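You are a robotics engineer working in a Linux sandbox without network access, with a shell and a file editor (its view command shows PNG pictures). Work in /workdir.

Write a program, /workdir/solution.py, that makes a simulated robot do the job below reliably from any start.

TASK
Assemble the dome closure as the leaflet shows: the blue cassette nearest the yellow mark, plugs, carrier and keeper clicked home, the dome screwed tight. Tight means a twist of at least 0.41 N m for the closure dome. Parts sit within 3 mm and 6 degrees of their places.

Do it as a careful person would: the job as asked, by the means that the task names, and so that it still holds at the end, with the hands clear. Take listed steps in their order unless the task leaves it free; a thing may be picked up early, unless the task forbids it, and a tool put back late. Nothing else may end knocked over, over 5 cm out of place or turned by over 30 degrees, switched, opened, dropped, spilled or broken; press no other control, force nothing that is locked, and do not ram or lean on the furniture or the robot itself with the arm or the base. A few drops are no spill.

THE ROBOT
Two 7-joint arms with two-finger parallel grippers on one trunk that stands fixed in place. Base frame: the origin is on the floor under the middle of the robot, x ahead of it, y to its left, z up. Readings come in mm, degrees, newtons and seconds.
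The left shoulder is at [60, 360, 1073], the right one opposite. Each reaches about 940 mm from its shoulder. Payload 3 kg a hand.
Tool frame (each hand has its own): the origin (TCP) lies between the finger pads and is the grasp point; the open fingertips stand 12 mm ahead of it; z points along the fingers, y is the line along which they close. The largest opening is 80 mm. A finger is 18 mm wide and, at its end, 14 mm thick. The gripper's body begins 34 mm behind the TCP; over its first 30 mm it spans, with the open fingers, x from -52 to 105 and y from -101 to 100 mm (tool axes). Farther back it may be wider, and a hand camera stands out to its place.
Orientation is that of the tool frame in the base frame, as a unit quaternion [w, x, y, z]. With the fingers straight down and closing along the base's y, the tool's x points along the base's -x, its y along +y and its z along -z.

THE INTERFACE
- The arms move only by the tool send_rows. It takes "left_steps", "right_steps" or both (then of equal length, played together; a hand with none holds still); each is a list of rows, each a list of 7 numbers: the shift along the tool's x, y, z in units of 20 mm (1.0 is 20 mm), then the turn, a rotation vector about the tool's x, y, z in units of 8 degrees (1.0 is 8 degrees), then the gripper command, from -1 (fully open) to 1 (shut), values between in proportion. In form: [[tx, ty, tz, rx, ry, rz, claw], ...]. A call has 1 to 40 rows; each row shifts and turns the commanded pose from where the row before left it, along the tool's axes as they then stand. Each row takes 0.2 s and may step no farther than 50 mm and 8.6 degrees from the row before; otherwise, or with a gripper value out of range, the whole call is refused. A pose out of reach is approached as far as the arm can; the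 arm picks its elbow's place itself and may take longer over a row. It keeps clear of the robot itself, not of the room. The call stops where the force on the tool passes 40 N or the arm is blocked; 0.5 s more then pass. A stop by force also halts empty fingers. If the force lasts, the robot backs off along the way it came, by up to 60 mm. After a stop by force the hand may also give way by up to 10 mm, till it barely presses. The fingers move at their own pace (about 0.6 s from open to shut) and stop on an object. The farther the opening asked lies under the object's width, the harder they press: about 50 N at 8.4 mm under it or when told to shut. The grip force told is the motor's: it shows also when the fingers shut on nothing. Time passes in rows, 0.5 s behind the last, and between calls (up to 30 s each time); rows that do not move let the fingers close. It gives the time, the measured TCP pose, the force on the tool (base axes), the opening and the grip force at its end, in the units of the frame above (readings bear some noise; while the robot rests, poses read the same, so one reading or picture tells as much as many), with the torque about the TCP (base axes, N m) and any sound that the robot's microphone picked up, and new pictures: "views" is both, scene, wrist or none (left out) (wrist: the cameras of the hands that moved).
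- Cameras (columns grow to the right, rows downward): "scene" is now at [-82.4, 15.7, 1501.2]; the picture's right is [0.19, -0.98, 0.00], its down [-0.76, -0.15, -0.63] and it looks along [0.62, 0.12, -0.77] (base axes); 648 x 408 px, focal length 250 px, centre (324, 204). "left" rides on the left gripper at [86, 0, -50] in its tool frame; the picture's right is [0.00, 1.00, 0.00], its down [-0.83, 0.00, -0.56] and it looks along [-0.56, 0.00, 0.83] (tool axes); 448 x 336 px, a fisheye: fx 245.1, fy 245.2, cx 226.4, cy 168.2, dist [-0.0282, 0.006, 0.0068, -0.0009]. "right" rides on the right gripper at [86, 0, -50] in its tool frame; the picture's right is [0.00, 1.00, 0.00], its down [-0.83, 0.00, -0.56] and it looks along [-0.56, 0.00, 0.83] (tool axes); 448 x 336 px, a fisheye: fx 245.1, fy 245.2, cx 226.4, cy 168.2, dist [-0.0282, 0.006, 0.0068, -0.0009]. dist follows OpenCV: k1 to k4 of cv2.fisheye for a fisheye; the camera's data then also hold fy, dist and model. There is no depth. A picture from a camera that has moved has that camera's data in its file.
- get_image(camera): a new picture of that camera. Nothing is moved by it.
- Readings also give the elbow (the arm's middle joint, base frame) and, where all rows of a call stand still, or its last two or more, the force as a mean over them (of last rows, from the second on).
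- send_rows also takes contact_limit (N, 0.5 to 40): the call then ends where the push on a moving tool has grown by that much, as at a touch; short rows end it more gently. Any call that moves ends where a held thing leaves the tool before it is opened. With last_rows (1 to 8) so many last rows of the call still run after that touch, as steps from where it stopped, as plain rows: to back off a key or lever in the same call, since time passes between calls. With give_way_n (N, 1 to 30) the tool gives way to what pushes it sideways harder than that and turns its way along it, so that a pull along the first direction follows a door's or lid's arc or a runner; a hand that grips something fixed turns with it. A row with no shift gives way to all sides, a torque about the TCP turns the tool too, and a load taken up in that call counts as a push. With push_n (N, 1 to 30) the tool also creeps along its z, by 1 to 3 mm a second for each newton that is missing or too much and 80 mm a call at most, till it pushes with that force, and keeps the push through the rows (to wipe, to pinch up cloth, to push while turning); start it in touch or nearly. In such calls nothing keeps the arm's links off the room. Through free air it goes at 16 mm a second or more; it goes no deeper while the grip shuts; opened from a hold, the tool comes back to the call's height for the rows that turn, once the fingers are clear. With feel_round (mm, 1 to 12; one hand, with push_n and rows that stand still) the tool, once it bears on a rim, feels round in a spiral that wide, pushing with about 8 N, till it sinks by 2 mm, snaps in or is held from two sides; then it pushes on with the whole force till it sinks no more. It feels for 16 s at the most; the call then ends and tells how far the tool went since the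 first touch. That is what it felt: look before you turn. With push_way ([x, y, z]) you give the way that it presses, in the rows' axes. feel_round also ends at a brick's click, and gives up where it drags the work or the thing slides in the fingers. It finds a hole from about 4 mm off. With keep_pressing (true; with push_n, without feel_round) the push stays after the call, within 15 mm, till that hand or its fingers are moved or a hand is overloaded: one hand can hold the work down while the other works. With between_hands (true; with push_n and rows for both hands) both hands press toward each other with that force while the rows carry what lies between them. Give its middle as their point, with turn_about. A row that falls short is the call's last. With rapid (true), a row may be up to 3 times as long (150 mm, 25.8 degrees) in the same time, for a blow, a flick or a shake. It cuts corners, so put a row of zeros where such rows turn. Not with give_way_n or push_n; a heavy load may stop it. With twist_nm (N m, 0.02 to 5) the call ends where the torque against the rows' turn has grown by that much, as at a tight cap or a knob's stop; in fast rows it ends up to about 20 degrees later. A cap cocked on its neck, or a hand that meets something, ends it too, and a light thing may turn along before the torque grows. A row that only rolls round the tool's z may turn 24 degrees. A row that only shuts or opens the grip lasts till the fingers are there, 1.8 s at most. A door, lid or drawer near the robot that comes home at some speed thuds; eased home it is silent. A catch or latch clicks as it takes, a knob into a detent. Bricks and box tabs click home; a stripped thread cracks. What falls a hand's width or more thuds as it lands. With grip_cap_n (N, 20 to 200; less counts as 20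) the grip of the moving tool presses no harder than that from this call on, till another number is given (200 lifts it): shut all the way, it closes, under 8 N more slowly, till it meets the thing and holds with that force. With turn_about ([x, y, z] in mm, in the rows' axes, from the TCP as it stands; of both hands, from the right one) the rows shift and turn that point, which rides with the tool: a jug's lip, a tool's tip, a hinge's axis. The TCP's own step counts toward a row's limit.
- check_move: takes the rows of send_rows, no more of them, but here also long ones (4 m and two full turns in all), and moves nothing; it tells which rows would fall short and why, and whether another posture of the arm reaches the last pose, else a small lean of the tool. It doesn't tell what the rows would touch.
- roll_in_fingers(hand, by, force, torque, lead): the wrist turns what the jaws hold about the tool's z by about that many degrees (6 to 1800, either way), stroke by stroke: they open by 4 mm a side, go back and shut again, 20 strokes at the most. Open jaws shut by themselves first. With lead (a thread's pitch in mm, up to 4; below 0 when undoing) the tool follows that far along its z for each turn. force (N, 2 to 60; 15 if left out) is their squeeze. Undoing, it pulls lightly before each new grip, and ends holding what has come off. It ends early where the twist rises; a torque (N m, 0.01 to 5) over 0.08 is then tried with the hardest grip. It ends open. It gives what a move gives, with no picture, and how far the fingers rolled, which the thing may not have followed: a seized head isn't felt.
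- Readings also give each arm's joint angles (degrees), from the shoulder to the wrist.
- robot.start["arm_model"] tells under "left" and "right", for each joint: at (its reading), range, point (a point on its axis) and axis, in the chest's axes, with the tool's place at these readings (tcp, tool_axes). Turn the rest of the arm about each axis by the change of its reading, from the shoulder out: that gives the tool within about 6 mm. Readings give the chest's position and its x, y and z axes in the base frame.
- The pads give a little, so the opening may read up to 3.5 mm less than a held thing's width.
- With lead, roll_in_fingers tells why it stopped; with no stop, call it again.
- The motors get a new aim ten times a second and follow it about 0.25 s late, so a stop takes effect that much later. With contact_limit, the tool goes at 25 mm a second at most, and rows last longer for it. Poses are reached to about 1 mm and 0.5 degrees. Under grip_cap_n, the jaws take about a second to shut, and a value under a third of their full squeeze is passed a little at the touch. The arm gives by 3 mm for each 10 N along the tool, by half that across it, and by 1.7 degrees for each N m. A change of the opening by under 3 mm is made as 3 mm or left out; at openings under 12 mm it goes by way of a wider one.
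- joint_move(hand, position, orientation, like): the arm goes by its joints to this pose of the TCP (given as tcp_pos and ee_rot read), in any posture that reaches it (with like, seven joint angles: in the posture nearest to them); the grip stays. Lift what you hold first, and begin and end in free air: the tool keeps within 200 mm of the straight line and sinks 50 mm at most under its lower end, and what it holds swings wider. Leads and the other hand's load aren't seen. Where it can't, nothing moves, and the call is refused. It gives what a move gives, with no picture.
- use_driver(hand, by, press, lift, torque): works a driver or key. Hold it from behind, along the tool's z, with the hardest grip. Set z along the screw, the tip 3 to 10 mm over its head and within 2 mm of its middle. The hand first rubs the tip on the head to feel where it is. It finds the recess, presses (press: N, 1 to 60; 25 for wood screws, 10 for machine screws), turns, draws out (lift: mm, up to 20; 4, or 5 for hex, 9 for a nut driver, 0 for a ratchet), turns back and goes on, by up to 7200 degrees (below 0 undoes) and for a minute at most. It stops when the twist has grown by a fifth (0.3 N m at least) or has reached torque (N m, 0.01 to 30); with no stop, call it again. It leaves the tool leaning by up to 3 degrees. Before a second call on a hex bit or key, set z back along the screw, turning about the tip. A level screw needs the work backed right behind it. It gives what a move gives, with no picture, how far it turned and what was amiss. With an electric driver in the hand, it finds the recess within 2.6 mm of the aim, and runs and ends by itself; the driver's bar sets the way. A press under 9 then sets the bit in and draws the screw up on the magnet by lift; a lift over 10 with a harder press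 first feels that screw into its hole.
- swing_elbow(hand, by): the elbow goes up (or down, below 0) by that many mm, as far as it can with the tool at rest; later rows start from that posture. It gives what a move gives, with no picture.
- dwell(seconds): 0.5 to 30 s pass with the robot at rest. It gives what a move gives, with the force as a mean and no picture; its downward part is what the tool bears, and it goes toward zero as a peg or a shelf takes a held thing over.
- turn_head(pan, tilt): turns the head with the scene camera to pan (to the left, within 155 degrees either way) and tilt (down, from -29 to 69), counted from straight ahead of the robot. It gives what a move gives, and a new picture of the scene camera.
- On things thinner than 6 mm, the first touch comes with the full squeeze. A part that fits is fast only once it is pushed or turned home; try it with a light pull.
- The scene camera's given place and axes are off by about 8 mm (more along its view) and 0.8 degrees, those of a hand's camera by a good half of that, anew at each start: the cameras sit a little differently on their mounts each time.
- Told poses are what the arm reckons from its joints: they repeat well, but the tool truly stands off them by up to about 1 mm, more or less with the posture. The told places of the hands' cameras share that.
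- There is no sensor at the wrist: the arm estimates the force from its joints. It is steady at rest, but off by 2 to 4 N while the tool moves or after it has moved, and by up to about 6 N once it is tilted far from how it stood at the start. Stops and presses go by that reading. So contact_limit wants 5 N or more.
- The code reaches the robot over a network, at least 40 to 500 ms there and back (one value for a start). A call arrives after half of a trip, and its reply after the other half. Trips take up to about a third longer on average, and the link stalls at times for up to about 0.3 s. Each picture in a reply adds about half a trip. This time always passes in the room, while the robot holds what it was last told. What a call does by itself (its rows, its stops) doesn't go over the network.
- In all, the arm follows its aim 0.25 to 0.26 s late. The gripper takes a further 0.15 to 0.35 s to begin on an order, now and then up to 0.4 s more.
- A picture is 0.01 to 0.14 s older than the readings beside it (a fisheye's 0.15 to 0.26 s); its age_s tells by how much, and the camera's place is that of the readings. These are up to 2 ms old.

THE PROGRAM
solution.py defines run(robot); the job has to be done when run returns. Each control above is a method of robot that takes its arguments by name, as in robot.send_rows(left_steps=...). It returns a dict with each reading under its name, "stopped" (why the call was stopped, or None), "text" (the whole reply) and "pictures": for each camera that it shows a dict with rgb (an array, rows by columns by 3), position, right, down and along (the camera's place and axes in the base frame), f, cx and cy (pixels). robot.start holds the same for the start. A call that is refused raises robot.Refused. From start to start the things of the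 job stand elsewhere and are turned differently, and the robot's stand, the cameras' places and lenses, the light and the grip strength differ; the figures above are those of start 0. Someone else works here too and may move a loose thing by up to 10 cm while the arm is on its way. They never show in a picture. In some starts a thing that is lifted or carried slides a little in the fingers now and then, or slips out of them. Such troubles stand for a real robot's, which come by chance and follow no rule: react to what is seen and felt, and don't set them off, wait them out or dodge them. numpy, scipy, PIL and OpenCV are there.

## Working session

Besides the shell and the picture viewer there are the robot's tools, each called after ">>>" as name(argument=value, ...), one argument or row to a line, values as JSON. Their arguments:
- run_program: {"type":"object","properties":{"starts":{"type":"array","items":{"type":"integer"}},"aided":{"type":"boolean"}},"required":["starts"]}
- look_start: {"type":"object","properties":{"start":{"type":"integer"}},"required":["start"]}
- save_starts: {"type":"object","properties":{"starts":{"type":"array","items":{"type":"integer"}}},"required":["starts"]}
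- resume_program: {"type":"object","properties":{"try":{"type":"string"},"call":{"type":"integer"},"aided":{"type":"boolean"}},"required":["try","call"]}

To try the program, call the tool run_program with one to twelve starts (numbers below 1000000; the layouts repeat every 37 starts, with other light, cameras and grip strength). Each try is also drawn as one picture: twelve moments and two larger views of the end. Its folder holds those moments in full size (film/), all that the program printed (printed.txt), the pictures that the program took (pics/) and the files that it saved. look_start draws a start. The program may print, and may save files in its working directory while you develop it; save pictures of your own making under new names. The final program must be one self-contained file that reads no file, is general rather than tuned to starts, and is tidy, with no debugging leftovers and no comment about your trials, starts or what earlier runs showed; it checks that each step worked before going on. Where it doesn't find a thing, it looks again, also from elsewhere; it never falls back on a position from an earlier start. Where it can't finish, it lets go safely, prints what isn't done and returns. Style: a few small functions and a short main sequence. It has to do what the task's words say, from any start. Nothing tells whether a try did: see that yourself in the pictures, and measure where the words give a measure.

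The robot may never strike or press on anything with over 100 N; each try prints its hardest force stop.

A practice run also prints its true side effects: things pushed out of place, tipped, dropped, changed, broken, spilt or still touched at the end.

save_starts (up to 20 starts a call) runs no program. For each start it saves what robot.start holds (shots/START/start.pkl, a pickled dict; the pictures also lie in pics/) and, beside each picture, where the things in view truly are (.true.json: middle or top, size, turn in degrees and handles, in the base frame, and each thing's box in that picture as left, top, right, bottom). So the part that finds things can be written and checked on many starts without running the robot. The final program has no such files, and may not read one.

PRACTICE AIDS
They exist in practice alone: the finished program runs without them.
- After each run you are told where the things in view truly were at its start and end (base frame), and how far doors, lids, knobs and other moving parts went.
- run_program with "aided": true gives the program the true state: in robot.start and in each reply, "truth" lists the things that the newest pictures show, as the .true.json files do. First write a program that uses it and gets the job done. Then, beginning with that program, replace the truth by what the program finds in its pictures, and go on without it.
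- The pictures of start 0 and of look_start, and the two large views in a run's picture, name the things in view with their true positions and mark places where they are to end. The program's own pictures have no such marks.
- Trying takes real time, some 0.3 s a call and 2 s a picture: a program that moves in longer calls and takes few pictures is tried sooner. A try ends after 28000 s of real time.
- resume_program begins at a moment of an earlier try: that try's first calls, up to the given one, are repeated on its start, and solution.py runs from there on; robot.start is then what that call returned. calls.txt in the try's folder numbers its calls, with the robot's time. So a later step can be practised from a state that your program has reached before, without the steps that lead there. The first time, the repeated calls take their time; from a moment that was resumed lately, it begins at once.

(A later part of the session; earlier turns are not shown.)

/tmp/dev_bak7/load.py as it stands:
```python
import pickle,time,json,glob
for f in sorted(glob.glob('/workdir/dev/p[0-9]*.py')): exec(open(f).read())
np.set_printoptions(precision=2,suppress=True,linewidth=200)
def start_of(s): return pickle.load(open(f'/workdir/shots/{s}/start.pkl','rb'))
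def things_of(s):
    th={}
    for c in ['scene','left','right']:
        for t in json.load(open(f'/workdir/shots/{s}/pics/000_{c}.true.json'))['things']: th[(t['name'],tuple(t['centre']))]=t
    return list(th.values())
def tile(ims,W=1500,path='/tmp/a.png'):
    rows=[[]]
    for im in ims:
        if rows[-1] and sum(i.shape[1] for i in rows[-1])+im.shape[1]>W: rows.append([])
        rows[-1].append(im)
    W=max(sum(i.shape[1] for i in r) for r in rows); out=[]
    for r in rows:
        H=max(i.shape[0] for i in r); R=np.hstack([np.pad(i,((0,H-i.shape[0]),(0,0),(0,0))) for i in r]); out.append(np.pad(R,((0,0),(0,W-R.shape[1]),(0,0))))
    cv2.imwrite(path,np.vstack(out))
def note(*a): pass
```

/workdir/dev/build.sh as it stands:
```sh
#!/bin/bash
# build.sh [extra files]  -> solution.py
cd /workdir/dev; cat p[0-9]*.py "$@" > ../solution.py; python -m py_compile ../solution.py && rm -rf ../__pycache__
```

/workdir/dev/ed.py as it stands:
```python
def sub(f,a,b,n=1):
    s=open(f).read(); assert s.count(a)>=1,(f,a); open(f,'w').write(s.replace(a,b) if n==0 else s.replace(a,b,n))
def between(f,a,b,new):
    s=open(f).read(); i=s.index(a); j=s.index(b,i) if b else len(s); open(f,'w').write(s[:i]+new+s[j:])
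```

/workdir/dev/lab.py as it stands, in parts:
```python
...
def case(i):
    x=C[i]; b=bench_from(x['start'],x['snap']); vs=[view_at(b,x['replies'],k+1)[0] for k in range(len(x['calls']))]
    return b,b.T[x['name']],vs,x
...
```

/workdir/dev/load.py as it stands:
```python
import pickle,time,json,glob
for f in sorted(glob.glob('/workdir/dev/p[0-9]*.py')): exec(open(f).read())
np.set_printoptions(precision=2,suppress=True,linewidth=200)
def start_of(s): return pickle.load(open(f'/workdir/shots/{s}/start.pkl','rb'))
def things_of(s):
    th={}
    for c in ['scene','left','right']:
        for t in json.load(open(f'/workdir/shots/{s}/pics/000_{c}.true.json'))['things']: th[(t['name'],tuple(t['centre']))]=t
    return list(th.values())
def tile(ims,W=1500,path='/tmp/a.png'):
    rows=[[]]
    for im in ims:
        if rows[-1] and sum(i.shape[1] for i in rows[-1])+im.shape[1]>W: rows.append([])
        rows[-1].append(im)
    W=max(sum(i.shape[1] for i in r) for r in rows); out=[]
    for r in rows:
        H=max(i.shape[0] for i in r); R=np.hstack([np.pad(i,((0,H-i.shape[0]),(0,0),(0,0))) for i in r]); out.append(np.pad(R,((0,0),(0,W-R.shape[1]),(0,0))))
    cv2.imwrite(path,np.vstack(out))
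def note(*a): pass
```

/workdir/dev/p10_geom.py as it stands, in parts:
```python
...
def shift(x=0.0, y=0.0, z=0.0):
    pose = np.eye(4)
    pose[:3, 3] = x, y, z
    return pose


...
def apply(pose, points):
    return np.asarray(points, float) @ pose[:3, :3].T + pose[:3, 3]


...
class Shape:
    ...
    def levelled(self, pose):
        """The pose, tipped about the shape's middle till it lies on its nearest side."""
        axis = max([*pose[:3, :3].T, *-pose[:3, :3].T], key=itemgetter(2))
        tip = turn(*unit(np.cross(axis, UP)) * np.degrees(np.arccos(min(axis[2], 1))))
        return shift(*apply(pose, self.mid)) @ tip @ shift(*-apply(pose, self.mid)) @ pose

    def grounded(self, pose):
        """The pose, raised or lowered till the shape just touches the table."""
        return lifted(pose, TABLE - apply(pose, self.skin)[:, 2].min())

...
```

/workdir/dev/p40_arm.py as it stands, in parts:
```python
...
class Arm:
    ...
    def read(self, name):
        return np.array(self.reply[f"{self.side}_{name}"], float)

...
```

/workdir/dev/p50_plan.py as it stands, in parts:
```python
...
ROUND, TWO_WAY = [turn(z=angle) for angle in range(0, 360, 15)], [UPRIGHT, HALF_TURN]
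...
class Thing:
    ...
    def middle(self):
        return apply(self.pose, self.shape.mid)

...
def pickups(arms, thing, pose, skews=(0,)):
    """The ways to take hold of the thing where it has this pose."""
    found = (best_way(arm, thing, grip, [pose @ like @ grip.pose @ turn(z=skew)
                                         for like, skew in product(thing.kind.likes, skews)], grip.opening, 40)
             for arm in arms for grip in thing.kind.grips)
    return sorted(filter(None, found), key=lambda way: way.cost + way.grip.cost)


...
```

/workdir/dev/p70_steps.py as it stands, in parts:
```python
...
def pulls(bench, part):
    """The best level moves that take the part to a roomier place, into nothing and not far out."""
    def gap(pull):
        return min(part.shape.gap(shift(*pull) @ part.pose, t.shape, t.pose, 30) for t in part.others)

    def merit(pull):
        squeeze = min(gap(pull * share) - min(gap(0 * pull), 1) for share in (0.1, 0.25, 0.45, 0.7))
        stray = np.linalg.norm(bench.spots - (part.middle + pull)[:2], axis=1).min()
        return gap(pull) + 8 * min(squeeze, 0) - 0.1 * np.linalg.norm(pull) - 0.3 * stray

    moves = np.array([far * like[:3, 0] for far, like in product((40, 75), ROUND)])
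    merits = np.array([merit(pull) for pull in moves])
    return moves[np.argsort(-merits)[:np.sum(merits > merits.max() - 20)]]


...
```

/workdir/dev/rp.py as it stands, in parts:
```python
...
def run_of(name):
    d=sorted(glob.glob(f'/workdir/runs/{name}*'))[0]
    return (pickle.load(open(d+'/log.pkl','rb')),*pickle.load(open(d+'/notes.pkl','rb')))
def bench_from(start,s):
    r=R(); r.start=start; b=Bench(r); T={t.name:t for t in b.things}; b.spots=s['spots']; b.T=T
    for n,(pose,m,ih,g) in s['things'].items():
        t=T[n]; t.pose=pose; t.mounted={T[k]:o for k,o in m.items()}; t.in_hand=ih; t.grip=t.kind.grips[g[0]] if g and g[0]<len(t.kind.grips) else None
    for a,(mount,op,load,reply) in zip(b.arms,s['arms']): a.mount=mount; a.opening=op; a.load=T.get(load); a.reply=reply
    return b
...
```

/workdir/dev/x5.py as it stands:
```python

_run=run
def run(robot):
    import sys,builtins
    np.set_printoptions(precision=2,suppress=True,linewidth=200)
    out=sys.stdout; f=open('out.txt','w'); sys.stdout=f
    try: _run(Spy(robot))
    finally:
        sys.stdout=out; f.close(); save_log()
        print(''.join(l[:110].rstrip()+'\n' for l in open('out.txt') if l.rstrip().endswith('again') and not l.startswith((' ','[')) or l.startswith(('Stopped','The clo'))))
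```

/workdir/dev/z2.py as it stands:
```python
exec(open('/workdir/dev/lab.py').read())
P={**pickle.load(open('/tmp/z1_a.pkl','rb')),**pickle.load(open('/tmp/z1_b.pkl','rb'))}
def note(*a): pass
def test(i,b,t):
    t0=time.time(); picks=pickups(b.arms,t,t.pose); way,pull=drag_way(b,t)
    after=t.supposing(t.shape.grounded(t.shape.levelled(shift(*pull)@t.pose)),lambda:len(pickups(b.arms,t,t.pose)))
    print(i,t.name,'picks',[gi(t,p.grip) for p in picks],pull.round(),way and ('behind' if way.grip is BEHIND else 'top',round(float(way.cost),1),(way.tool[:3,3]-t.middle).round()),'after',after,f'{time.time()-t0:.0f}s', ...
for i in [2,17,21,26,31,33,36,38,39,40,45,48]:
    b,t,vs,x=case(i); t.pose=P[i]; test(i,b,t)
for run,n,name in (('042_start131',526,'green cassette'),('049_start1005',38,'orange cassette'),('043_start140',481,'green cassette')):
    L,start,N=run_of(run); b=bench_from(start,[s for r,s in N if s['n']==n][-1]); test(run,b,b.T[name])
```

View /workdir/runs/048_start1007/film.png

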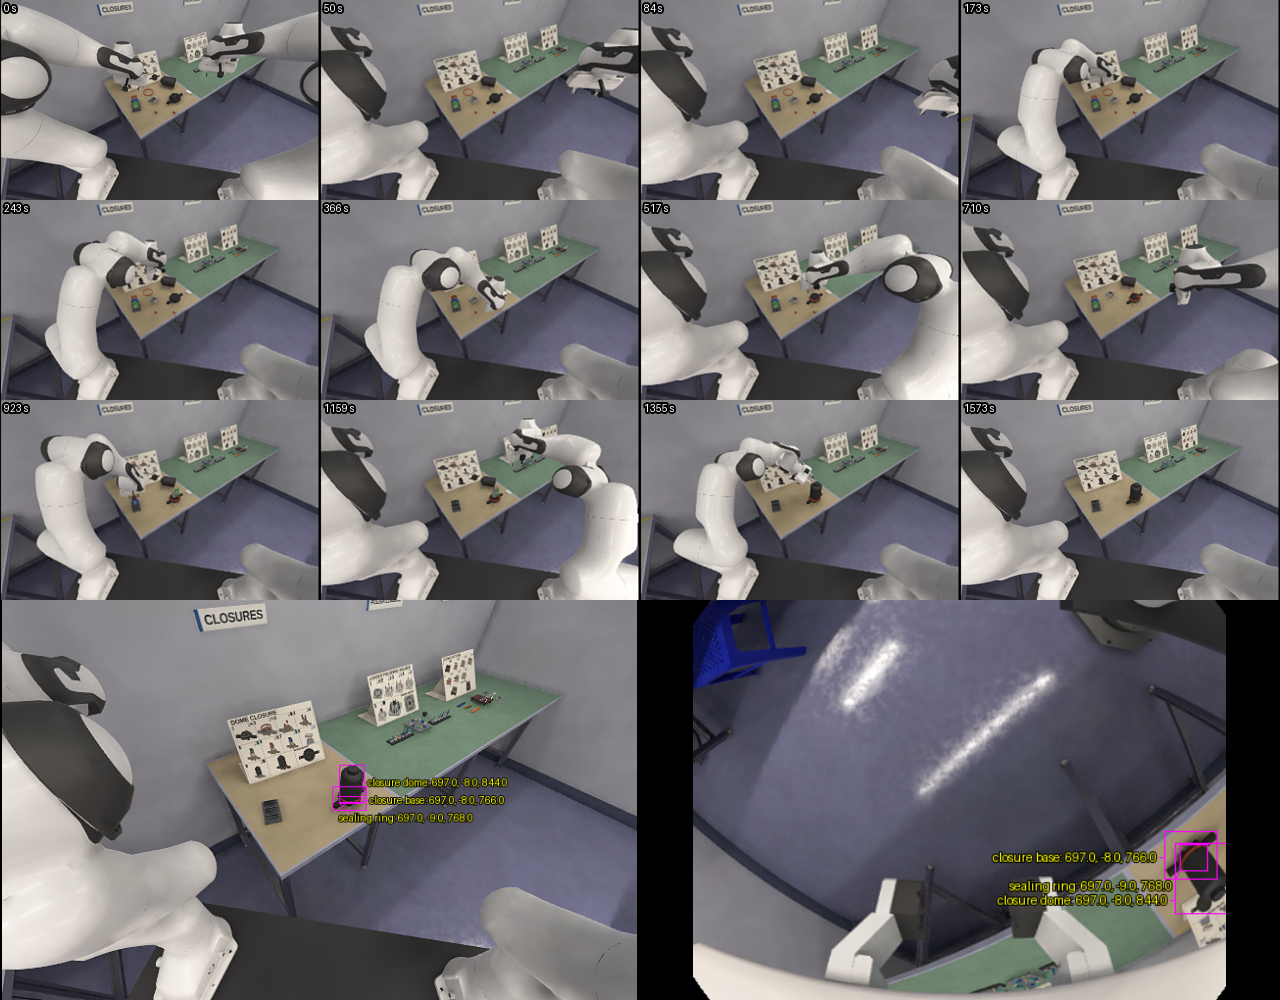

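```bash
cd /workdir/runs; ls 048_start1000/pics | head -5; ls 048_start1000/pics | wc -l; cat 048_start1000/pics/$(ls 048_start1000/pics | grep json | tail -1); head -5 048_start1000/calls.txt; tail -5 048_start1000/calls.txt; cat ../dev/pv.py; cat ../dev/z9.py
```

```text
000_left.json
000_left.png
000_right.json
000_right.png
000_scene.json
176
{"position": [606.2, 172.8, 1015.8], "right": [0.8306, -0.557, -0.0013], "down": [-0.4567, -0.6825, 0.5707], "along": [-0.3187, -0.4734, -0.8212], "f": 245.1, "cx": 226.4, "cy": 168.2, "fy": 245.2, "dist": [-0.0282, 0.006, 0.0068, -0.0009], "model": "fisheye", "age_s": 0.185}1 1.3 s send_rows
2 2.4 s send_rows
3 4.0 s send_rows
4 5.1 s send_rows
5 6.8 s send_rows
564 1144.9 s joint_move
565 1146.5 s joint_move
566 1148.0 s joint_move
567 1149.6 s joint_move
568 1150.6 s send_rows
# pv.py RUN calls... : pictures with the believed things drawn in
exec(open('/workdir/dev/rp.py').read())
L,start,N=run_of(sys.argv[1]); ims=[]
for c in map(int,sys.argv[2:]):
    b=bench_at(start,N,c); v,a=view_at(b,L,c); im=cv2.resize(v.lens['rgb'][...,::-1].copy(),None,fx=1.5,fy=1.5,interpolation=cv2.INTER_CUBIC); im=(255*(im/255.)**0.75).astype(np.uint8)
    for t in b.things:
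        if t.pose is not None and t is not b.leaflet:
            for p in v.toward(t).edges(t.shape,t.pose)[1][::2]: cv2.circle(im,tuple(np.int32((p+.5)*1.5)),0,(0,255,0),-1)
    im=im[::-1,::-1].copy(); cv2.putText(im,str(c),(5,20),0,.7,(0,0,255),2); ims.append(im)
tile(ims,1400)
import pickle,glob,re,sys,numpy as np
from scipy.spatial.transform import Rotation
def yaw(r,s):
    T=Rotation.from_quat(np.roll(r[s+'_ee_rot'],-1)).as_matrix(); return np.degrees(np.arctan2(T[1,1],T[0,1]))
for d in sorted(sum((glob.glob(f'/workdir/runs/{p}_*') for p in sys.argv[1:]),[])):
    try: L=pickle.load(open(d+'/log.pkl','rb'))
    except Exception as e: continue
    R=[i for i,(n,k,r) in enumerate(L) if n=='roll_in_fingers']
    if not R: continue
    def tr(i,step):
        while 0<=i<len(L):
            t={t['name'][8:]:t for t in L[i][2].get('truth') or [] if 'closure' in t['name']}
            if L[i][2].get('pictures') and 'dome' in t and 'base' in t: return t['dome']['yaw']-t['base']['yaw'],t['dome']['centre'][2]
            i+=step
        return np.nan,0
    R=[i for i in R if i<R[0]+5]
    a,b=tr(R[0],-1),tr(R[-1],1); s=L[R[0]][1]['hand']; o='left' if s=='right' else 'right'
    rolled=sum(float(re.search(r'fingers rolled: (\S+)',L[i][2]['text']).group(1)) for i in R)
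    j=R[-1]+3; e=j
    while L[e+1][0]=='dwell' or L[e+1][2][s+'_width']<50: e+=1
    tot=(a[0]-b[0]+180)%360-180+1080
    print(d[14:],s[0],f"total {tot:.0f} z {a[1]}->{b[1]} rolled {rolled:.0f} hand {yaw(L[j][2],s)-yaw(L[e][2],s):.1f} holder {yaw(L[j][2],o)-yaw(L[e][2],o):.1f} w {L[j][2][s+'_width']}->{L[e][2][s+'_width']} g {L[e][2][s+'_grip_force']} steps {(e-j)//3}")
```

```bash
cd /workdir/dev; cat > z10.py <<'E'
import glob,sys,cv2,numpy as np
ims=[]
for d in sorted(glob.glob(f'/workdir/runs/{sys.argv[1]}_*')):
    fs=sorted(f for f in glob.glob(d+'/pics/*.png') if 'scene' not in f); best=None
    for f in fs[-22:]:
        im=cv2.imread(f); h=cv2.cvtColor(im,cv2.COLOR_BGR2HSV); H,S,V=[h[...,i].astype(int) for i in range(3)]
        blue=(abs(H-108)<8)&(S>150)&(V>70); yel=(abs(H-26)<5)&(S>150)&(V>110)
        if blue.sum()<80: continue
        c=np.median(np.argwhere(blue),0); Y=np.argwhere(yel); n=(np.linalg.norm(Y-c,axis=1)<110).sum()
        s=min(n,150)*min(blue.sum(),1200)
        if not best or s>best[0]: best=(s,f,c,im)
    s,f,c,im=best; im=cv2.copyMakeBorder(im,120,120,120,120,cv2.BORDER_CONSTANT); y,x=np.int32(c)+120
    im=cv2.resize(im[y-110:y+110,x-110:x+110][::-1,::-1],(330,330),interpolation=cv2.INTER_CUBIC); im=(255*(im/255.)**0.7).astype(np.uint8)
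    cv2.putText(im,d[-4:]+' '+f.split('/')[-1][:3],(4,16),0,.55,(0,0,255),2); ims.append(im)
while len(ims)%4: ims.append(ims[0]*0)
cv2.imwrite('/tmp/sheet.png',np.vstack([np.hstack(ims[i:i+4]) for i in range(0,len(ims),4)]))
E
python z10.py 048
```

```text
Traceback (most recent call last):
  File "/workdir/dev/z10.py", line 12, in <module>
    s,f,c,im=best; im=cv2.copyMakeBorder(im,120,120,120,120,cv2.BORDER_CONSTANT); y,x=np.int32(c)+120
    ^^^^^^^^
TypeError: cannot unpack non-iterable NoneType object
```

View /tmp/sheet.png

```text
The path /tmp/sheet.png does not exist. Please provide a valid path.
```

```bash
cd /workdir/dev; sed -i 's/fs\[-22:\]/fs[-26:]/; s/(abs(H-108)<8)&(S>150)&(V>70)/(abs(H-110)<12)\&(S>120)\&(V>45)/; s/if blue.sum()<80/if blue.sum()<30/; s/s,f,c,im=best;/s,f,c,im=best or (0,fs[-15],np.array([168,224]),cv2.imread(fs[-15]));/' z10.py; python z10.py 048
```

```text
(no output)
```

View /tmp/sheet.png

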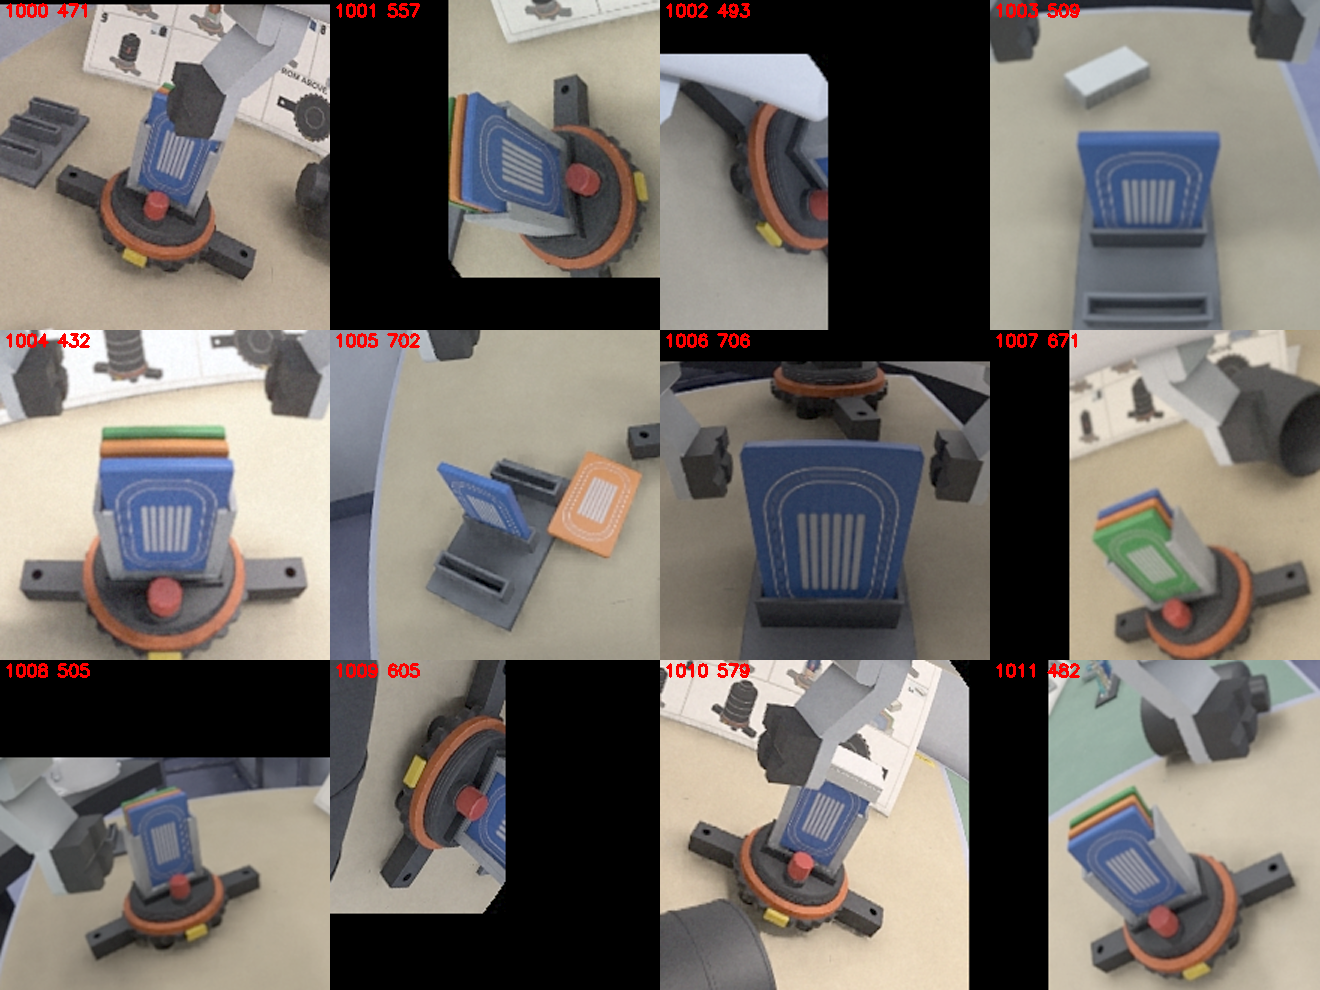

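```bash
cd /workdir/dev; export OMP_NUM_THREADS=1 OPENBLAS_NUM_THREADS=1; grep -n "BEHIND" p*.py; time python z2.py; cat lab.py | head -40
```

```text
p70_steps.py:7:BEHIND, ON_TOP = Grip(None, 1, 0, 0), Grip(None, 1, 0, 1)
p70_steps.py:189:        way = easiest(bench.arms, part, BEHIND, list(behind(part, pull, aside)), 50)
p70_steps.py:200:    note('DRAG', part.name, pull, way and ('behind' if way.grip is BEHIND else 'top', show(way.tool)))
2 blue cassette picks [] [-38. -65.   0.] ('behind', 0.3, array([49., 37., 10.])) after 5 10s
17 second plug picks [] [-35.  20.   0.] ('behind', 0.7, array([ 20., -19.,  10.])) after 2 6s
21 second plug picks [] [ -0. -75.   0.] ('behind', 0.8, array([ 0., 29., 10.])) after 14 5s
26 blue cassette picks [] [ 19. -72.   0.] ('behind', 0.4, array([-40.,  57.,  10.])) after 4 5s
31 green cassette picks [] [ 35. -20.   0.] ('behind', 0.5, array([-44.,  26.,  11.])) after 2 4s
33 blue cassette picks [] [10. 39.  0.] ('behind', 1.4, array([-38., -51.,  10.])) after 0 3s
36 first plug picks [] [ 20. -35.   0.] ('behind', 0.7, array([-21.,  24.,  10.])) after 5 6s
38 green cassette picks [] [ -0. -40.   0.] ('top', 0.2, array([  0., -10.,  16.])) after 2 7s
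39 orange cassette picks [6] [-20. -35.   0.] ('behind', 0.4, array([28., 49., 10.])) after 0 4s
40 blue cassette picks [] [-38. -65.   0.] ('behind', 0.2, array([32., 55., 10.])) after 3 2s
45 green cassette picks [] [ -0. -40.   0.] ('behind', 0.3, array([ 0., 51., 10.])) after 0 2s
48 second plug picks [] [20. 35.  0.] None after 4 8s
042_start131 green cassette picks [] [35. 20.  0.] ('behind', 0.2, array([-65., -10.,  10.])) after 0 4s
049_start1005 orange cassette picks [] [-35. -20.   0.] ('behind', 0.2, array([56., 33., 10.])) after 0 3s
043_start140 green cassette picks [] [-53.  53.   0.] ('behind', 0.7, array([ 19., -53.,  10.])) after 7 6s
# lab data -> labcases.pkl (compact: pictures, snapshots)
exec(open('/workdir/dev/rp.py').read())
import os
def build():
    out=[]
    for d in sorted(glob.glob('/workdir/runs/040*')):
        L,start,N=run_of(d.split('/')[-1]); start={k:v for k,v in start.items() if k not in('pictures','truth')}
        for x in pickle.load(open(d+'/lab.pkl','rb')):
            x['start']=start; x['run']=d[-3:]; x['replies']=[L[c-1] for c in x['calls']]
            out.append(x)
    pickle.dump(out,open('/workdir/dev/labcases.pkl','wb'))
if not os.path.exists('/workdir/dev/labcases.pkl'): build()
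C=pickle.load(open('/workdir/dev/labcases.pkl','rb'))
def case(i):
    x=C[i]; b=bench_from(x['start'],x['snap']); vs=[view_at(b,x['replies'],k+1)[0] for k in range(len(x['calls']))]
    return b,b.T[x['name']],vs,x
def crop(v,p,r=55,sc=3,items=()):
    im=cv2.resize(v.lens['rgb'][...,::-1].copy(),None,fx=sc,fy=sc,interpolation=cv2.INTER_CUBIC); im=(255*(im/255.)**0.7).astype(np.uint8)
    for shape,pose,c in items:
        for q in v.edges(shape,pose)[1]: cv2.circle(im,tuple(np.int32((q+.5)*sc)),1,c,-1)
    q=v.project(np.array(p,float)); im=np.pad(im,((r*sc,r*sc),(r*sc,r*sc),(0,0))); q=np.clip(q,0,[447,335]).astype(int)*sc
    return im[q[1]:q[1]+2*r*sc,q[0]:q[0]+2*r*sc][::-1,::-1].copy()
real	1m19.735s
user	0m54.255s
sys	0m0.416s
```

```bash
cd /workdir/dev; export OMP_NUM_THREADS=1 OPENBLAS_NUM_THREADS=1; cat > /tmp/e.py <<'E'
import sys; sys.path.insert(0,'/workdir/dev')
from ed import *
sub('p70_steps.py','''    """The best level moves that take the part to a roomier place, into nothing and not far out."""''','''    """Level moves that take the part to a roomier place, into nothing and not far out; first those that free it."""''')
sub('p70_steps.py','''    return moves[np.argsort(-merits)[:np.sum(merits > merits.max() - 20)]]
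''','''    good, rest = moves[np.argsort(-merits)[:np.sum(merits > merits.max() - 20)]], part.shape.levelled(part.pose)
    return sorted(good, key=lambda pull: not pickups(bench.arms, part, part.shape.grounded(shift(*pull) @ rest)))
''')
E
python /tmp/e.py; time python z2.py
```

```text
2 blue cassette picks [] [-38. -65.   0.] ('behind', 0.3, array([49., 37., 10.])) after 5 19s
17 second plug picks [] [-35.  20.   0.] ('behind', 0.7, array([ 20., -19.,  10.])) after 2 30s
21 second plug picks [] [ -0. -75.   0.] ('behind', 0.8, array([ 0., 29., 10.])) after 14 9s
26 blue cassette picks [] [ 19. -72.   0.] ('behind', 0.4, array([-40.,  57.,  10.])) after 4 6s
31 green cassette picks [] [ 35. -20.   0.] ('behind', 0.5, array([-44.,  26.,  11.])) after 2 11s
33 blue cassette picks [] [10. 39.  0.] ('behind', 1.4, array([-38., -51.,  10.])) after 0 5s
36 first plug picks [] [ 20. -35.   0.] ('behind', 0.7, array([-21.,  24.,  10.])) after 5 15s
38 green cassette picks [] [ -0. -40.   0.] ('top', 0.2, array([  0., -10.,  16.])) after 2 12s
39 orange cassette picks [6] [-20. -35.   0.] ('behind', 0.4, array([28., 49., 10.])) after 0 12s
40 blue cassette picks [] [-38. -65.   0.] ('behind', 0.2, array([32., 55., 10.])) after 3 4s
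45 green cassette picks [] [ -0. -40.   0.] ('behind', 0.3, array([ 0., 51., 10.])) after 0 5s
48 second plug picks [] [20. 35.  0.] None after 4 24s
042_start131 green cassette picks [] [35. 20.  0.] ('behind', 0.2, array([-65., -10.,  10.])) after 0 5s
049_start1005 orange cassette picks [] [-35. -20.   0.] ('behind', 0.2, array([56., 33., 10.])) after 0 5s
043_start140 green cassette picks [] [-53.  53.   0.] ('behind', 0.7, array([ 19., -53.,  10.])) after 7 6s
real	2m53.778s
user	2m41.247s
sys	0m0.355s
```

```bash
cd /workdir/dev; export OMP_NUM_THREADS=1 OPENBLAS_NUM_THREADS=1; cat > z11.py <<'E'
exec(open('/workdir/dev/lab.py').read())
P={**pickle.load(open('/tmp/z1_a.pkl','rb')),**pickle.load(open('/tmp/z1_b.pkl','rb'))}
def note(*a): pass
def draw(b,t,way=None,pull=None,extra=()):
    im=np.full((450,450,3),255,np.uint8); c=t.middle
    def px(p): return np.int32(np.c_[225-(p[:,1]-c[1]),225-(p[:,0]-c[0])])
    for s in b.spots: cv2.circle(im,tuple(px(np.array([s]))[0]),1,(200,200,200),-1)
    for o in b.things:
        if o.pose is not None:
            for q in px(apply(o.pose,o.shape.cloud)): cv2.circle(im,tuple(q),1,(0,0,255) if o is t else (90,90,90),-1)
    for pull,col in extra: cv2.circle(im,tuple(px((c+pull)[None])[0]),3,col,-1)
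    return im
ims=[]
def test(i,b,t):
    rest=t.shape.levelled(t.pose); good=pulls(b,t); ex=[]
    for far,like in product((40,75,110),ROUND[::2]):
        pull=far*like[:3,0]; n=len(pickups(b.arms,t,t.shape.grounded(shift(*pull)@rest)))
        ex.append((pull,(0,200,0) if n else (255,0,0)))
    im=draw(b,t,extra=ex)
    for g in good: cv2.circle(im,(int(225-g[1]),int(225-g[0])),5,(0,0,0),1)
    cv2.putText(im,f'{i} {t.middle.round()}',(5,20),0,.5,(0,0,0),1); ims.append(im)
for i in [33,39,45,48]:
    b,t,vs,x=case(i); t.pose=P[i]; test(i,b,t)
for run,n,name in (('042_start131',526,'green cassette'),('049_start1005',38,'orange cassette')):
    L,start,N=run_of(run); b=bench_from(start,[s for r,s in N if s['n']==n][-1]); test(run,b,b.T[name])
cv2.imwrite('/tmp/sheet.png',np.vstack([np.hstack(ims[:3]),np.hstack(ims[3:])]))
E
time python z11.py
```

```text
real	2m18.909s
user	2m18.563s
sys	0m0.304s
```

View /tmp/sheet.png

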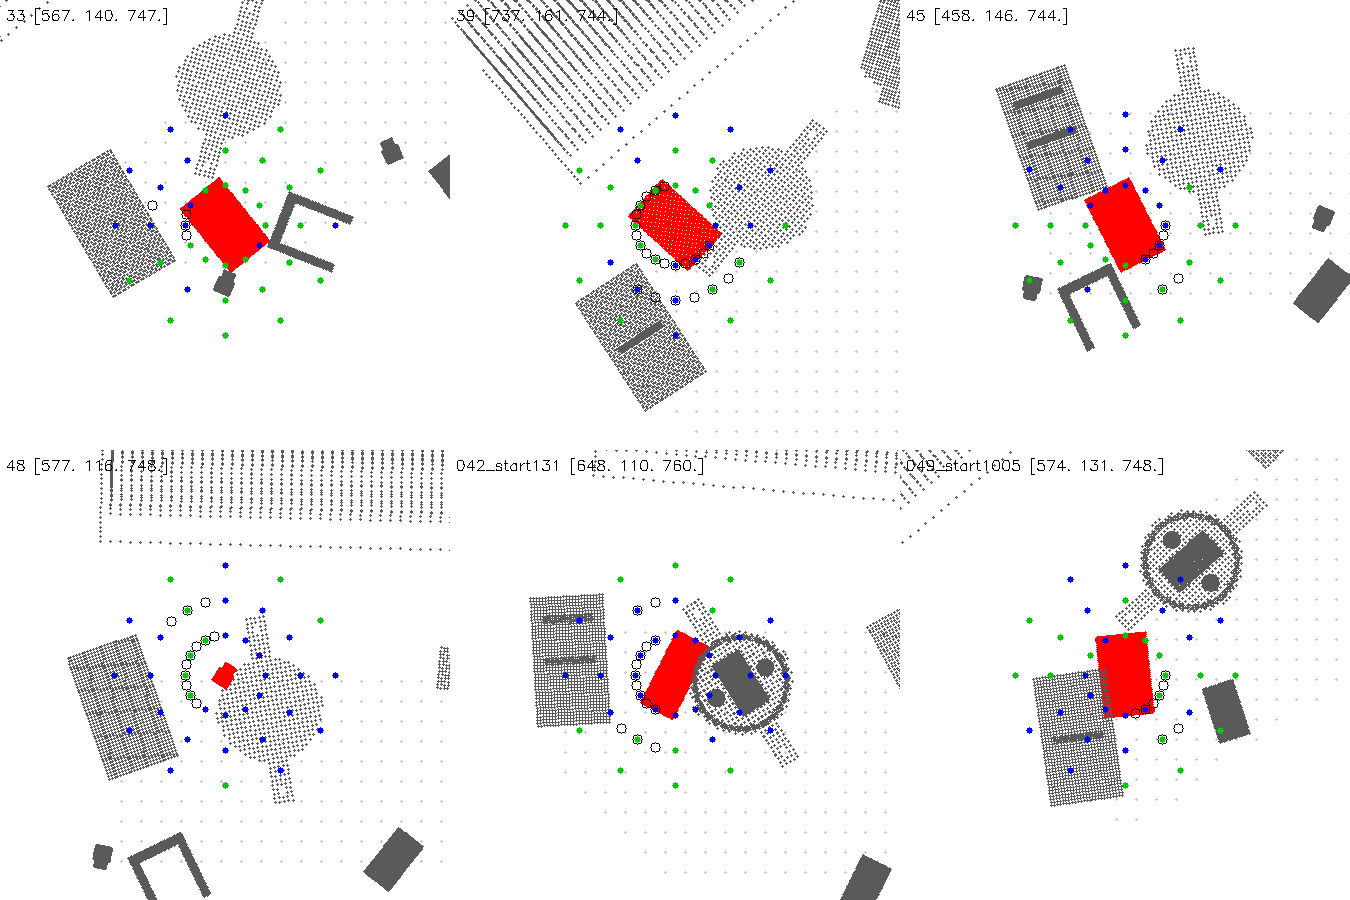

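```bash
cd /workdir/dev; sed -i 's/^STEPS=4/STEPS=6/' x_r3.py; ./build.sh x_truth.py x_log.py x_r3.py x5.py; tail -30 ../solution.py | head -20
```

```text
def run(robot):
    robot.start.update({'arm_model':MODEL,'chest position':CHEST})
    b=Bench(robot); T={t.name:t for t in b.things}; o=T['orange cassette']
    print([(t['name'],t['centre'],t['tilt']) for t in robot.start.get('truth') or []])
    b.base.mounted={p:p.seat for p in b.parts[:5]}; b.base.put(shift(688,65,740)@turn(z=-48))
    b.stand.mounted={T['blue cassette']:SLOTS[1]}; b.stand.put(shift(512,178,740)@turn(z=-82))
    b.keeper.pose=shift(538,30,740)@turn(z=18); b.dome.pose=shift(866,-26,787)@turn(z=-134)@turn(x=-90)@shift(z=-72)
    b.leaflet.pose=shift(850,330,740)@turn(z=-50)@shift(y=-97)@turn(x=-29.5)
    hull=cv2.convexHull(np.float32([(688,65),(512,178),(671,-173),(410,132),(902,-143),(580,-102),(538,30),(866,-26)]))
    b.spots=np.array([s for s in product(range(250,950,20),range(-700,700,20)) if cv2.pointPolygonTest(hull,s,False)>=0],float)
    o.pose=shift(572,137,750)@turn(z=-82)@turn(x=90)@shift(z=-40); o.astray=True
    try:
        for a in b.arms: a.calibrate()
        for _ in range(STEPS):
            try:
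                if advance(b,o): print("The closure part done"); break
            except Trouble as e:
                print(e,'; trying again'); clear_hands(b)
    except Trouble as e: print('Stopped',e)
STEPS=6
```

>>> resume_program(
  try="048_start1005",
  call=468,
  aided=true,
)

```text
start 1005: the program ran to its end; ended at 1564 s after 369 calls; force stops 0; side effects: none; picture: runs/050_start1005/film.png
truly, at the start (base frame, mm): closure base middle [688.0, 65.0, 766.0], turned -48.0 degrees; blue splice cassette middle [512.0, 178.0, 788.0], turned -82.0 degrees; orange splice cassette middle [554.0, 184.0, 788.0], turned -82.0 degrees; green splice cassette middle [470.0, 173.0, 788.0], turned -82.0 degrees; sealing ring middle [671.0, -173.0, 744.0], turned -5.0 degrees; port plug middle [410.0, 132.0, 748.0], turned 98.0 degrees; port plug middle [902.0, -143.0, 748.0], turned 61.0 degrees; cassette carrier middle [580.0, -102.0, 755.0], turned 140.0 degrees; cassette keeper middle [538.0, 30.0, 747.0], turned 18.0 degrees; closure dome middle [866.0, -26.0, 787.0], turned -134.0 degrees; slotted stand middle [512.0, 178.0, 753.0], turned -82.0 degrees
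truly, at the end (base frame, mm): closure base middle [609.0, -101.0, 766.0], turned -135.0 degrees; blue splice cassette middle [512.0, 178.0, 788.0], turned -82.0 degrees; orange splice cassette middle [670.0, 37.0, 743.0], turned 180.0 degrees; green splice cassette middle [620.0, -111.0, 834.0], turned 45.0 degrees; sealing ring middle [609.0, -100.0, 768.0], turned -65.0 degrees; port plug middle [630.0, -121.0, 795.0], turned -15.0 degrees; port plug middle [589.0, -80.0, 795.0], turned -54.0 degrees; cassette carrier middle [612.0, -103.0, 819.0], turned -135.0 degrees; cassette keeper middle [538.0, 30.0, 747.0], turned 18.0 degrees; closure dome middle [866.0, -26.0, 787.0], turned -134.0 degrees
the orange cassette doesn't go in ; trying again
```

```bash
cd /workdir; cut -c1-190 runs/050_start1005/out.txt | head -150
```

```text
[('closure base', [688.0, 65.0, 766.0], 0), ('blue splice cassette', [512.0, 178.0, 788.0], 0), ('orange splice cassette', [573.0, 131.0, 747.0], 90), ('green splice cassette', [696.0, 71.0,
 38 orange cassette found q0.51 n383 [ 2.3 -6.6 -6.9 -0.  -2.1  0. ] E[ 1.  1. -4.]
 38 orange cassette fallen c0.53 18/49 q0.68 n474 [613.3 135.2 747.4  78.3 -60.1 -71.7] E[1. 0. 0.]
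 38 DRAG orange cassette [-34.64 -20.     0.  ] ('behind', array([629.9, 163.6, 757.3,  90. , 155.9,  -0. ]))
[55] dragged [596.2 143.7 758.1] F[ 1.  1. -1.] w0.0 
 82 orange cassette found q0.46 n497 [ 2.6  1.6 -4.4 -0.5  4.7  9.2] E[0. 0. 0.]
 82 orange cassette fallen c0.53 14/49 q0.48 n495 [598.3 127.4 743.  -63.3 -77.9  77.9] E[0. 0. 0.]
 82 ROOM base
 82 SLIDE right [688.  65. 740.   0.   0. -48.] [ 690. -160.  740.   -0.   -0.  -90.]
 98 base tracked q0.64 n551 [ 1.  -0.2  0.6 -0.   0.  -0.3] E[ 1. -0.  1.]
 101 base tracked q0.62 n234 [ 0.1 -0.7  0.3  0.   0.  -0.2] E[ 1. -1.  1.]
 114 base found q0.59 n921 [ 1.   1.4 -0.   0.   0.  -0.1] E[ 1.  0. -0.]
 139 orange cassette found q0.76 n492 [ 1.3 -0.4  0.1  0.   0.9 -0. ] E[1. 0. 0.]
 139 orange cassette fallen c0.43 34/49 q0.82 n492 [599.2 127.1 744.1  74.4 -60.6 -60.6] E[1. 0. 1.]
 139 PLAN orange cassette left [2] 2.2 direct
 156 orange cassette tracked q0.58 n135 [-1.  -0.1 -0.3  0.   0.1  0. ] E[ 0. -0.  1.]
 159 orange cassette tracked q0.64 n110 [ 0.4  0.1 -0.3  0.   0.   0. ] E[ 1. -0.  0.]
 162 orange cassette held q0.63 n101 [ 0.  -0.1  0.   0.2 -0.3 -0.2] E[ 0. -0. -0.]
 162 orange cassette   loose q0.76 n101 [ 0.6 -0.1  0.3  0.1 -1.1 -0.1] E[-0. -0. -0.]
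 171 orange cassette held q0.49 n100 [ 0.1 -0.5  0.2  0.5 -0.1 -0.3] E[-5. -1. -0.]
 171 orange cassette   loose q0.91 n82 [-0.  -0.   1.8 -0.2 -5.9  0.2] E[ 0. -0.  0.]
 171 base tracked q0.51 n199 [ 0.2 -0.3  0.1 -0.   0.  -1. ] E[1. 0. 0.]
 174 orange cassette held q0.27 n102 [-0.   0.2 -0.  -0.1 -0.1  0. ] E[-23.   0. -11.]
 174 orange cassette   loose q0.44 n106 [-0.4 -0.1  1.1  0.1 -3.9 -0. ] E[-19.  -0. -10.]
 174 base tracked q0.43 n446 [-0.9 -0.1 -0.3 -0.  -0.   1. ] E[-1.  0. -0.]
[176] in (0, 0) [ 674.4 -159.8  881.3] F[ 0. -0.  0.] w47.7 the force on the tool changed 
 176    off [ 0.9  1.5 -6.3  0.6  0.   0. ]
 179 orange cassette seated q0.42 n86 [ 1.4  1.6  3.2 -1.7  0.6  0.2] E[-68.  -2.  69.]
 179    colour 0.01
 189 orange cassette seated q0.19 n64 [-0.5  0.4 -1.3 -1.6  1.3  0.2] E[-68.  -3.  64.]
 189    colour 0.09
 219 orange cassette fallen c0.24 39/48 q0.71 n429 [ 788.6 -158.8  742.4  -38.8  -34.9   78.1] E[0. 0. 1.]
 219 ROOM base
 219 SLIDE right [ 690.3 -159.   739.8    0.    -0.   -90.1] [ 610. -100.  740.   -0.   -0. -135.]
 225 base tracked q0.58 n560 [ 0.8  0.9  0.7 -0.  -0.  -0.2] E[0. 1. 0.]
 228 base tracked q0.65 n209 [ 0.1 -0.4 -0.2 -0.  -0.   0. ] E[0. 0. 0.]
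 238 base found q0.45 n1149 [ 0.4 -0.   0.  -0.  -0.   0.4] E[1. 1. 0.]
 262 orange cassette found q0.79 n492 [  1.9  -1.    0.7 -42.1   2.3  -0.6] E[1. 0. 0.]
 262 orange cassette fallen c0.51 3/49 q0.81 n492 [ 711.7 -147.6  743.4  -64.9   75.6  -76.1] E[1. 0. 1.]
 262 PLAN orange cassette right [3] 3.1 [709.9  80.  743.   69.3 -69.3 -69.3]
 267 orange cassette tracked q0.59 n135 [-1.2 -0.  -0.2  0.   0.1  0. ] E[-0.  0.  0.]
 270 orange cassette tracked q0.61 n135 [-0.5  0.3  0.1  0.   0.   0. ] E[-1.  0.  0.]
 273 orange cassette held q0.74 n115 [-0.   0.1  0.1  0.1  0.6 -0. ] E[-1.  0. -0.]
 273 orange cassette   loose q0.74 n115 [-0.   0.1  0.1  0.1  0.6 -0. ] E[-1.  0. -0.]
 290 orange cassette found q0.72 n171 [-0.4  0.4  0.   0.   0.3 -0. ] E[1. 1. 0.]
 290 PLAN orange cassette left [2] 2.0 direct
 307 orange cassette tracked q0.75 n135 [-1.  -0.4 -0.3  0.  -0.3  0. ] E[-0. -0. -0.]
 310 orange cassette tracked q0.76 n110 [-0.1  0.2 -0.3  0.   0.   0. ] E[-1.  0. -0.]
 313 orange cassette held q0.70 n102 [-0.   0.1 -0.  -0.1 -0.1  0.1] E[ 0. -1. -0.]
 313 orange cassette   loose q0.70 n102 [ 0.1  0.1 -0.1 -0.1 -0.2  0.1] E[ 0. -1. -0.]
 323 orange cassette held q0.49 n103 [ 0.   0.   0.3 -0.1 -0.4  0.1] E[-1.  1. -0.]
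 323 orange cassette   loose q0.86 n103 [ 0.9  0.   0.6 -0.1 -4.2  0. ] E[ 0. -0. -0.]
 323 base tracked q0.29 n194 [ 0.3 -2.7  0.2 -0.   0.  -0.3] E[ 2. -2.  0.]
 325 orange cassette held q0.83 n103 [ 0. -0. -0. -0. -0.  0.] E[ 0. -1.  1.]
 325 orange cassette   loose q0.83 n102 [ 0.3 -0.  -0.2 -0.  -0.3  0. ] E[ 0. -1.  1.]
 325 base tracked q0.41 n353 [-1.6  2.3 -0.3  0.  -0.   0.1] E[ 0.  1. -0.]
[327] in (0, 0) [599.1 -90.4 924.7] F[ 1. -0.  0.] w47.6 the force on the tool changed 
 327    off [-0.1  0.  49.8  0.1  0.1  0.1]
 329 orange cassette held q0.81 n103 [ 0.  -0.  -0.1 -0.   0.2  0. ] E[ 0. -0. -0.]
 329 orange cassette   loose q0.80 n102 [ 0.3 -0.  -0.3 -0.  -0.1  0. ] E[ 0.  0. -0.]
[331] in (1.5, 0) [600.4 -92.5 921.4] F[ 1. -0. -1.] w47.6 the force on the tool changed 
 331    off [ 0.5  2.4 46.5  0.1  0.1  0.1]
 333 orange cassette held q0.83 n102 [ 0.1 -0.  -0.2  0.   1.7 -0. ] E[ 0. -0. -0.]
 333 orange cassette   loose q0.83 n102 [-0.2 -0.  -0.5 -0.   2.2  0. ] E[0. 0. 0.]
[335] in (-1.5, 0) [597.4 -89.2 935.3] F[0. 2. 0.] w47.6 the force on the tool changed 
 335    off [ 0.3 -2.2 60.4 -0.1 -0.   0.1]
 337 orange cassette held q0.74 n102 [ 0.1 -0.  -0.3  0.   1.9 -0. ] E[ 0. -0. -0.]
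 337 orange cassette   loose q0.80 n102 [-0.2 -0.  -0.6  0.   2.6  0. ] E[0. 0. 0.]
[339] in (0, 1.3) [600.5 -89.9 935.1] F[1. 1. 0.] w47.6 the force on the tool changed 
 339    off [-1.4  0.5 60.2 -0.1 -0.   0.1]
 341 orange cassette held q0.63 n103 [ 0.2 -0.  -0.1  0.   2.2 -0. ] E[ 0. -1. -1.]
 341 orange cassette   loose q0.79 n102 [-0.3 -0.  -0.6  0.   3.2 -0. ] E[-0. -0.  0.]
[343] in (0, -1.3) [598.  -91.2 935.3] F[0. 2. 0.] w47.6 the force on the tool changed 
 343    off [ 1.3 -0.4 60.4 -0.  -0.   0.2]
 345 orange cassette held q0.58 n103 [ 0.3 -0.  -0.   0.2  2.4 -0.1] E[ 1. -1. -1.]
 345 orange cassette   loose q0.80 n102 [-0.3 -0.  -0.7 -0.   3.5  0. ] E[ 0. -0.  0.]
[347] in (3, 0) [601.6 -92.8 933. ] F[2. 1. 1.] w47.6 the force on the tool changed 
 347    off [-0.1  2.8 58.8 -0.2  0.1 -0.3]
 349 orange cassette held q0.81 n102 [ 0.   0.  -0.1  0.   0.5 -0. ] E[-0.  0. -0.]
 349 orange cassette   loose q0.80 n102 [-0.1 -0.  -0.1  0.   0.7 -0. ] E[-0.  0. -0.]
[351] in (-3, 0) [597.2 -88.7 934.4] F[0. 1. 1.] w47.6 the force on the tool changed 
 351    off [-0.1 -2.9 60.2  0.   0.1  0.1]
 353 orange cassette held q0.80 n102 [-0.  -0.  -0.1  0.   0.6 -0. ] E[ 1. -0.  0.]
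 353 orange cassette   loose q0.79 n102 [-0.4 -0.  -0.   0.   1.1 -0. ] E[ 1. -0.  0.]
the orange cassette doesn't go in ; trying again
```

```bash
cd /workdir/dev; export OMP_NUM_THREADS=1; python pv.py 050_start1005 162 171 174 179 189 323; python - <<'E'
import pickle,numpy as np
L=pickle.load(open('/workdir/runs/050_start1005/log.pkl','rb'))
for i,(n,k,r) in enumerate(L,1):
    tr={t['name']:t for t in r.get('truth') or []}
    if r.get('pictures') and 'cassette carrier' in tr and 'closure base' in tr:
        c,b=tr['cassette carrier'],tr['closure base']; print(i,np.subtract(c['centre'],b['centre']),c['tilt'],end=' | ')
print()
for i in range(160,182):
    n,k,r=L[i-1]; print(i,n,r['t'],r['left_tcp_pos'],r['left_width'],r['left_contact_force'],r['stopped'],r.get('heard'))
E
```

```text
2 [ 1.  0. 52.] 0 | 4 [ 1.  0. 52.] 0 | 6 [ 1.  0. 52.] 0 | 8 [ 1.  0. 52.] 0 | 10 [ 1.  0. 52.] 0 | 12 [ 1.  0. 52.] 0 | 19 [ 1.  0. 52.] 0 | 25 [ 1.  0. 52.] 0 | 31 [ 1.  0. 52.] 0 | 38 [ 1.  0. 52.] 0 | 61 [ 1.  0. 52.] 0 | 66 [ 1.  0. 52.] 0 | 75 [ 1.  0. 52.] 0 | 82 [ 1.  0. 52.] 0 | 98 [ 1.  0. 52.] 0 | 101 [ 1.  0. 52.] 0 | 114 [ 0.  0. 52.] 0 | 120 [ 0.  0. 52.] 0 | 126 [ 0.  0. 52.] 0 | 132 [ 0.  0. 52.] 0 | 139 [ 0.  0. 52.] 0 | 156 [ 0.  0. 52.] 0 | 159 [ 0.  0. 52.] 0 | 162 [ 0.  0. 52.] 0 | 171 [ 1.  0. 52.] 1 | 174 [ 3.  0. 54.] 7 | 179 [ 4.  0. 54.] 8 | 189 [ 4.  0. 54.] 8 | 206 [ 4.  0. 54.] 8 | 212 [ 4.  0. 54.] 8 | 219 [ 4.  0. 54.] 8 | 225 [ 4.  0. 54.] 8 | 228 [ 4.  0. 54.] 8 | 238 [ 3. -3. 54.] 7 | 243 [ 3. -3. 54.] 7 | 249 [ 3. -3. 54.] 7 | 255 [ 3. -3. 54.] 7 | 262 [ 3. -3. 54.] 7 | 267 [ 3. -3. 54.] 7 | 270 [ 3. -3. 54.] 7 | 273 [ 3. -3. 54.] 7 | 290 [ 3. -3. 54.] 7 | 307 [ 3. -3. 54.] 7 | 310 [ 3. -3. 54.] 7 | 313 [ 3. -3. 54.] 7 | 323 [ 3. -3. 54.] 7 | 325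 [ 3. -3. 54.] 7 | 329 [ 3. -3. 54.] 7 | 333 [ 3. -3. 54.] 7 | 337 [ 3. -3. 54.] 7 | 341 [ 3. -3. 54.] 7 | 345 [ 3. -2. 54.] 7 | 349 [ 3. -3. 54.] 7 | 353 [ 3. -2. 53.] 7 | 
160 send_rows 1191.8 [598.9, 127.3, 756.9] 47.6 [-0.9, 0.3, -2.3] None None
161 send_rows 1193.4 [599.4, 127.0, 801.2] 47.6 [-0.3, 1.2, -2.9] None None
162 send_rows 1194.2 [599.4, 127.0, 801.3] 47.6 [-0.2, 1.0, -2.5] None None
163 send_rows 1195.6 [599.4, 127.0, 801.2] 47.6 [-0.3, 1.0, -2.6] None None
164 joint_move 1197.2 [626.3, 32.2, 850.5] 47.6 [-0.1, 0.3, -1.3] None None
165 joint_move 1198.7 [652.2, -62.4, 930.1] 47.6 [-0.2, -1.0, -1.7] None None
166 joint_move 1200.3 [677.5, -158.7, 979.8] 47.6 [-0.9, 0.0, -0.4] None None
167 send_rows 1202.2 [677.4, -158.8, 953.5] 47.6 [-0.8, 0.4, 6.5] None None
168 send_rows 1203.1 [678.3, -158.5, 953.5] 47.6 [-2.2, 0.4, 12.2] None None
169 send_rows 1204.0 [676.8, -158.7, 953.0] 47.6 [-2.4, 1.9, 17.9] None None
170 send_rows 1204.8 [677.9, -159.0, 953.0] 47.7 [-3.2, 2.2, 23.6] None None
171 send_rows 1205.7 [677.8, -159.1, 952.9] 47.6 [-3.1, 2.2, 23.1] None None
172 send_rows 1207.5 [676.2, -157.0, 924.5] 47.6 [-0.8, 0.6, 1.0] None None
173 send_rows 1208.9 [677.7, -158.9, 936.9] 47.6 [-0.8, -0.8, 0.0] None None
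174 send_rows 1209.8 [677.7, -158.9, 936.5] 47.6 [-0.9, -0.8, -0.1] None None
175 send_rows 1211.2 [675.6, -158.8, 936.8] 47.6 [-0.3, 0.3, 0.2] None None
176 send_rows 1216.0 [674.4, -159.8, 881.3] 47.7 [0.0, -0.2, 0.4] stopped in row 21 (left hand): the force on the tool changed by as much as was asked; the commanded pose now lies on the row's line, as far along as the tool got None
177 send_rows 1217.3 [675.5, -159.0, 881.8] 58.7 [-0.4, -0.3, 0.7] None thud
178 send_rows 1218.7 [644.4, -158.6, 920.5] 58.7 [-0.5, 0.6, 0.3] None None
179 send_rows 1219.5 [644.1, -159.1, 920.6] 58.7 [-0.9, 0.3, 0.1] None None
180 send_rows 1222.2 [644.2, -159.1, 920.6] 58.7 [-0.8, 0.4, 0.0] None None
181 joint_move 1224.0 [649.0, -157.3, 923.6] 58.7 [-0.3, 0.4, -0.9] None None
```

```bash
cd /workdir/dev; grep -n "def tile" -A8 rp.py
```

```text
(no output)
```

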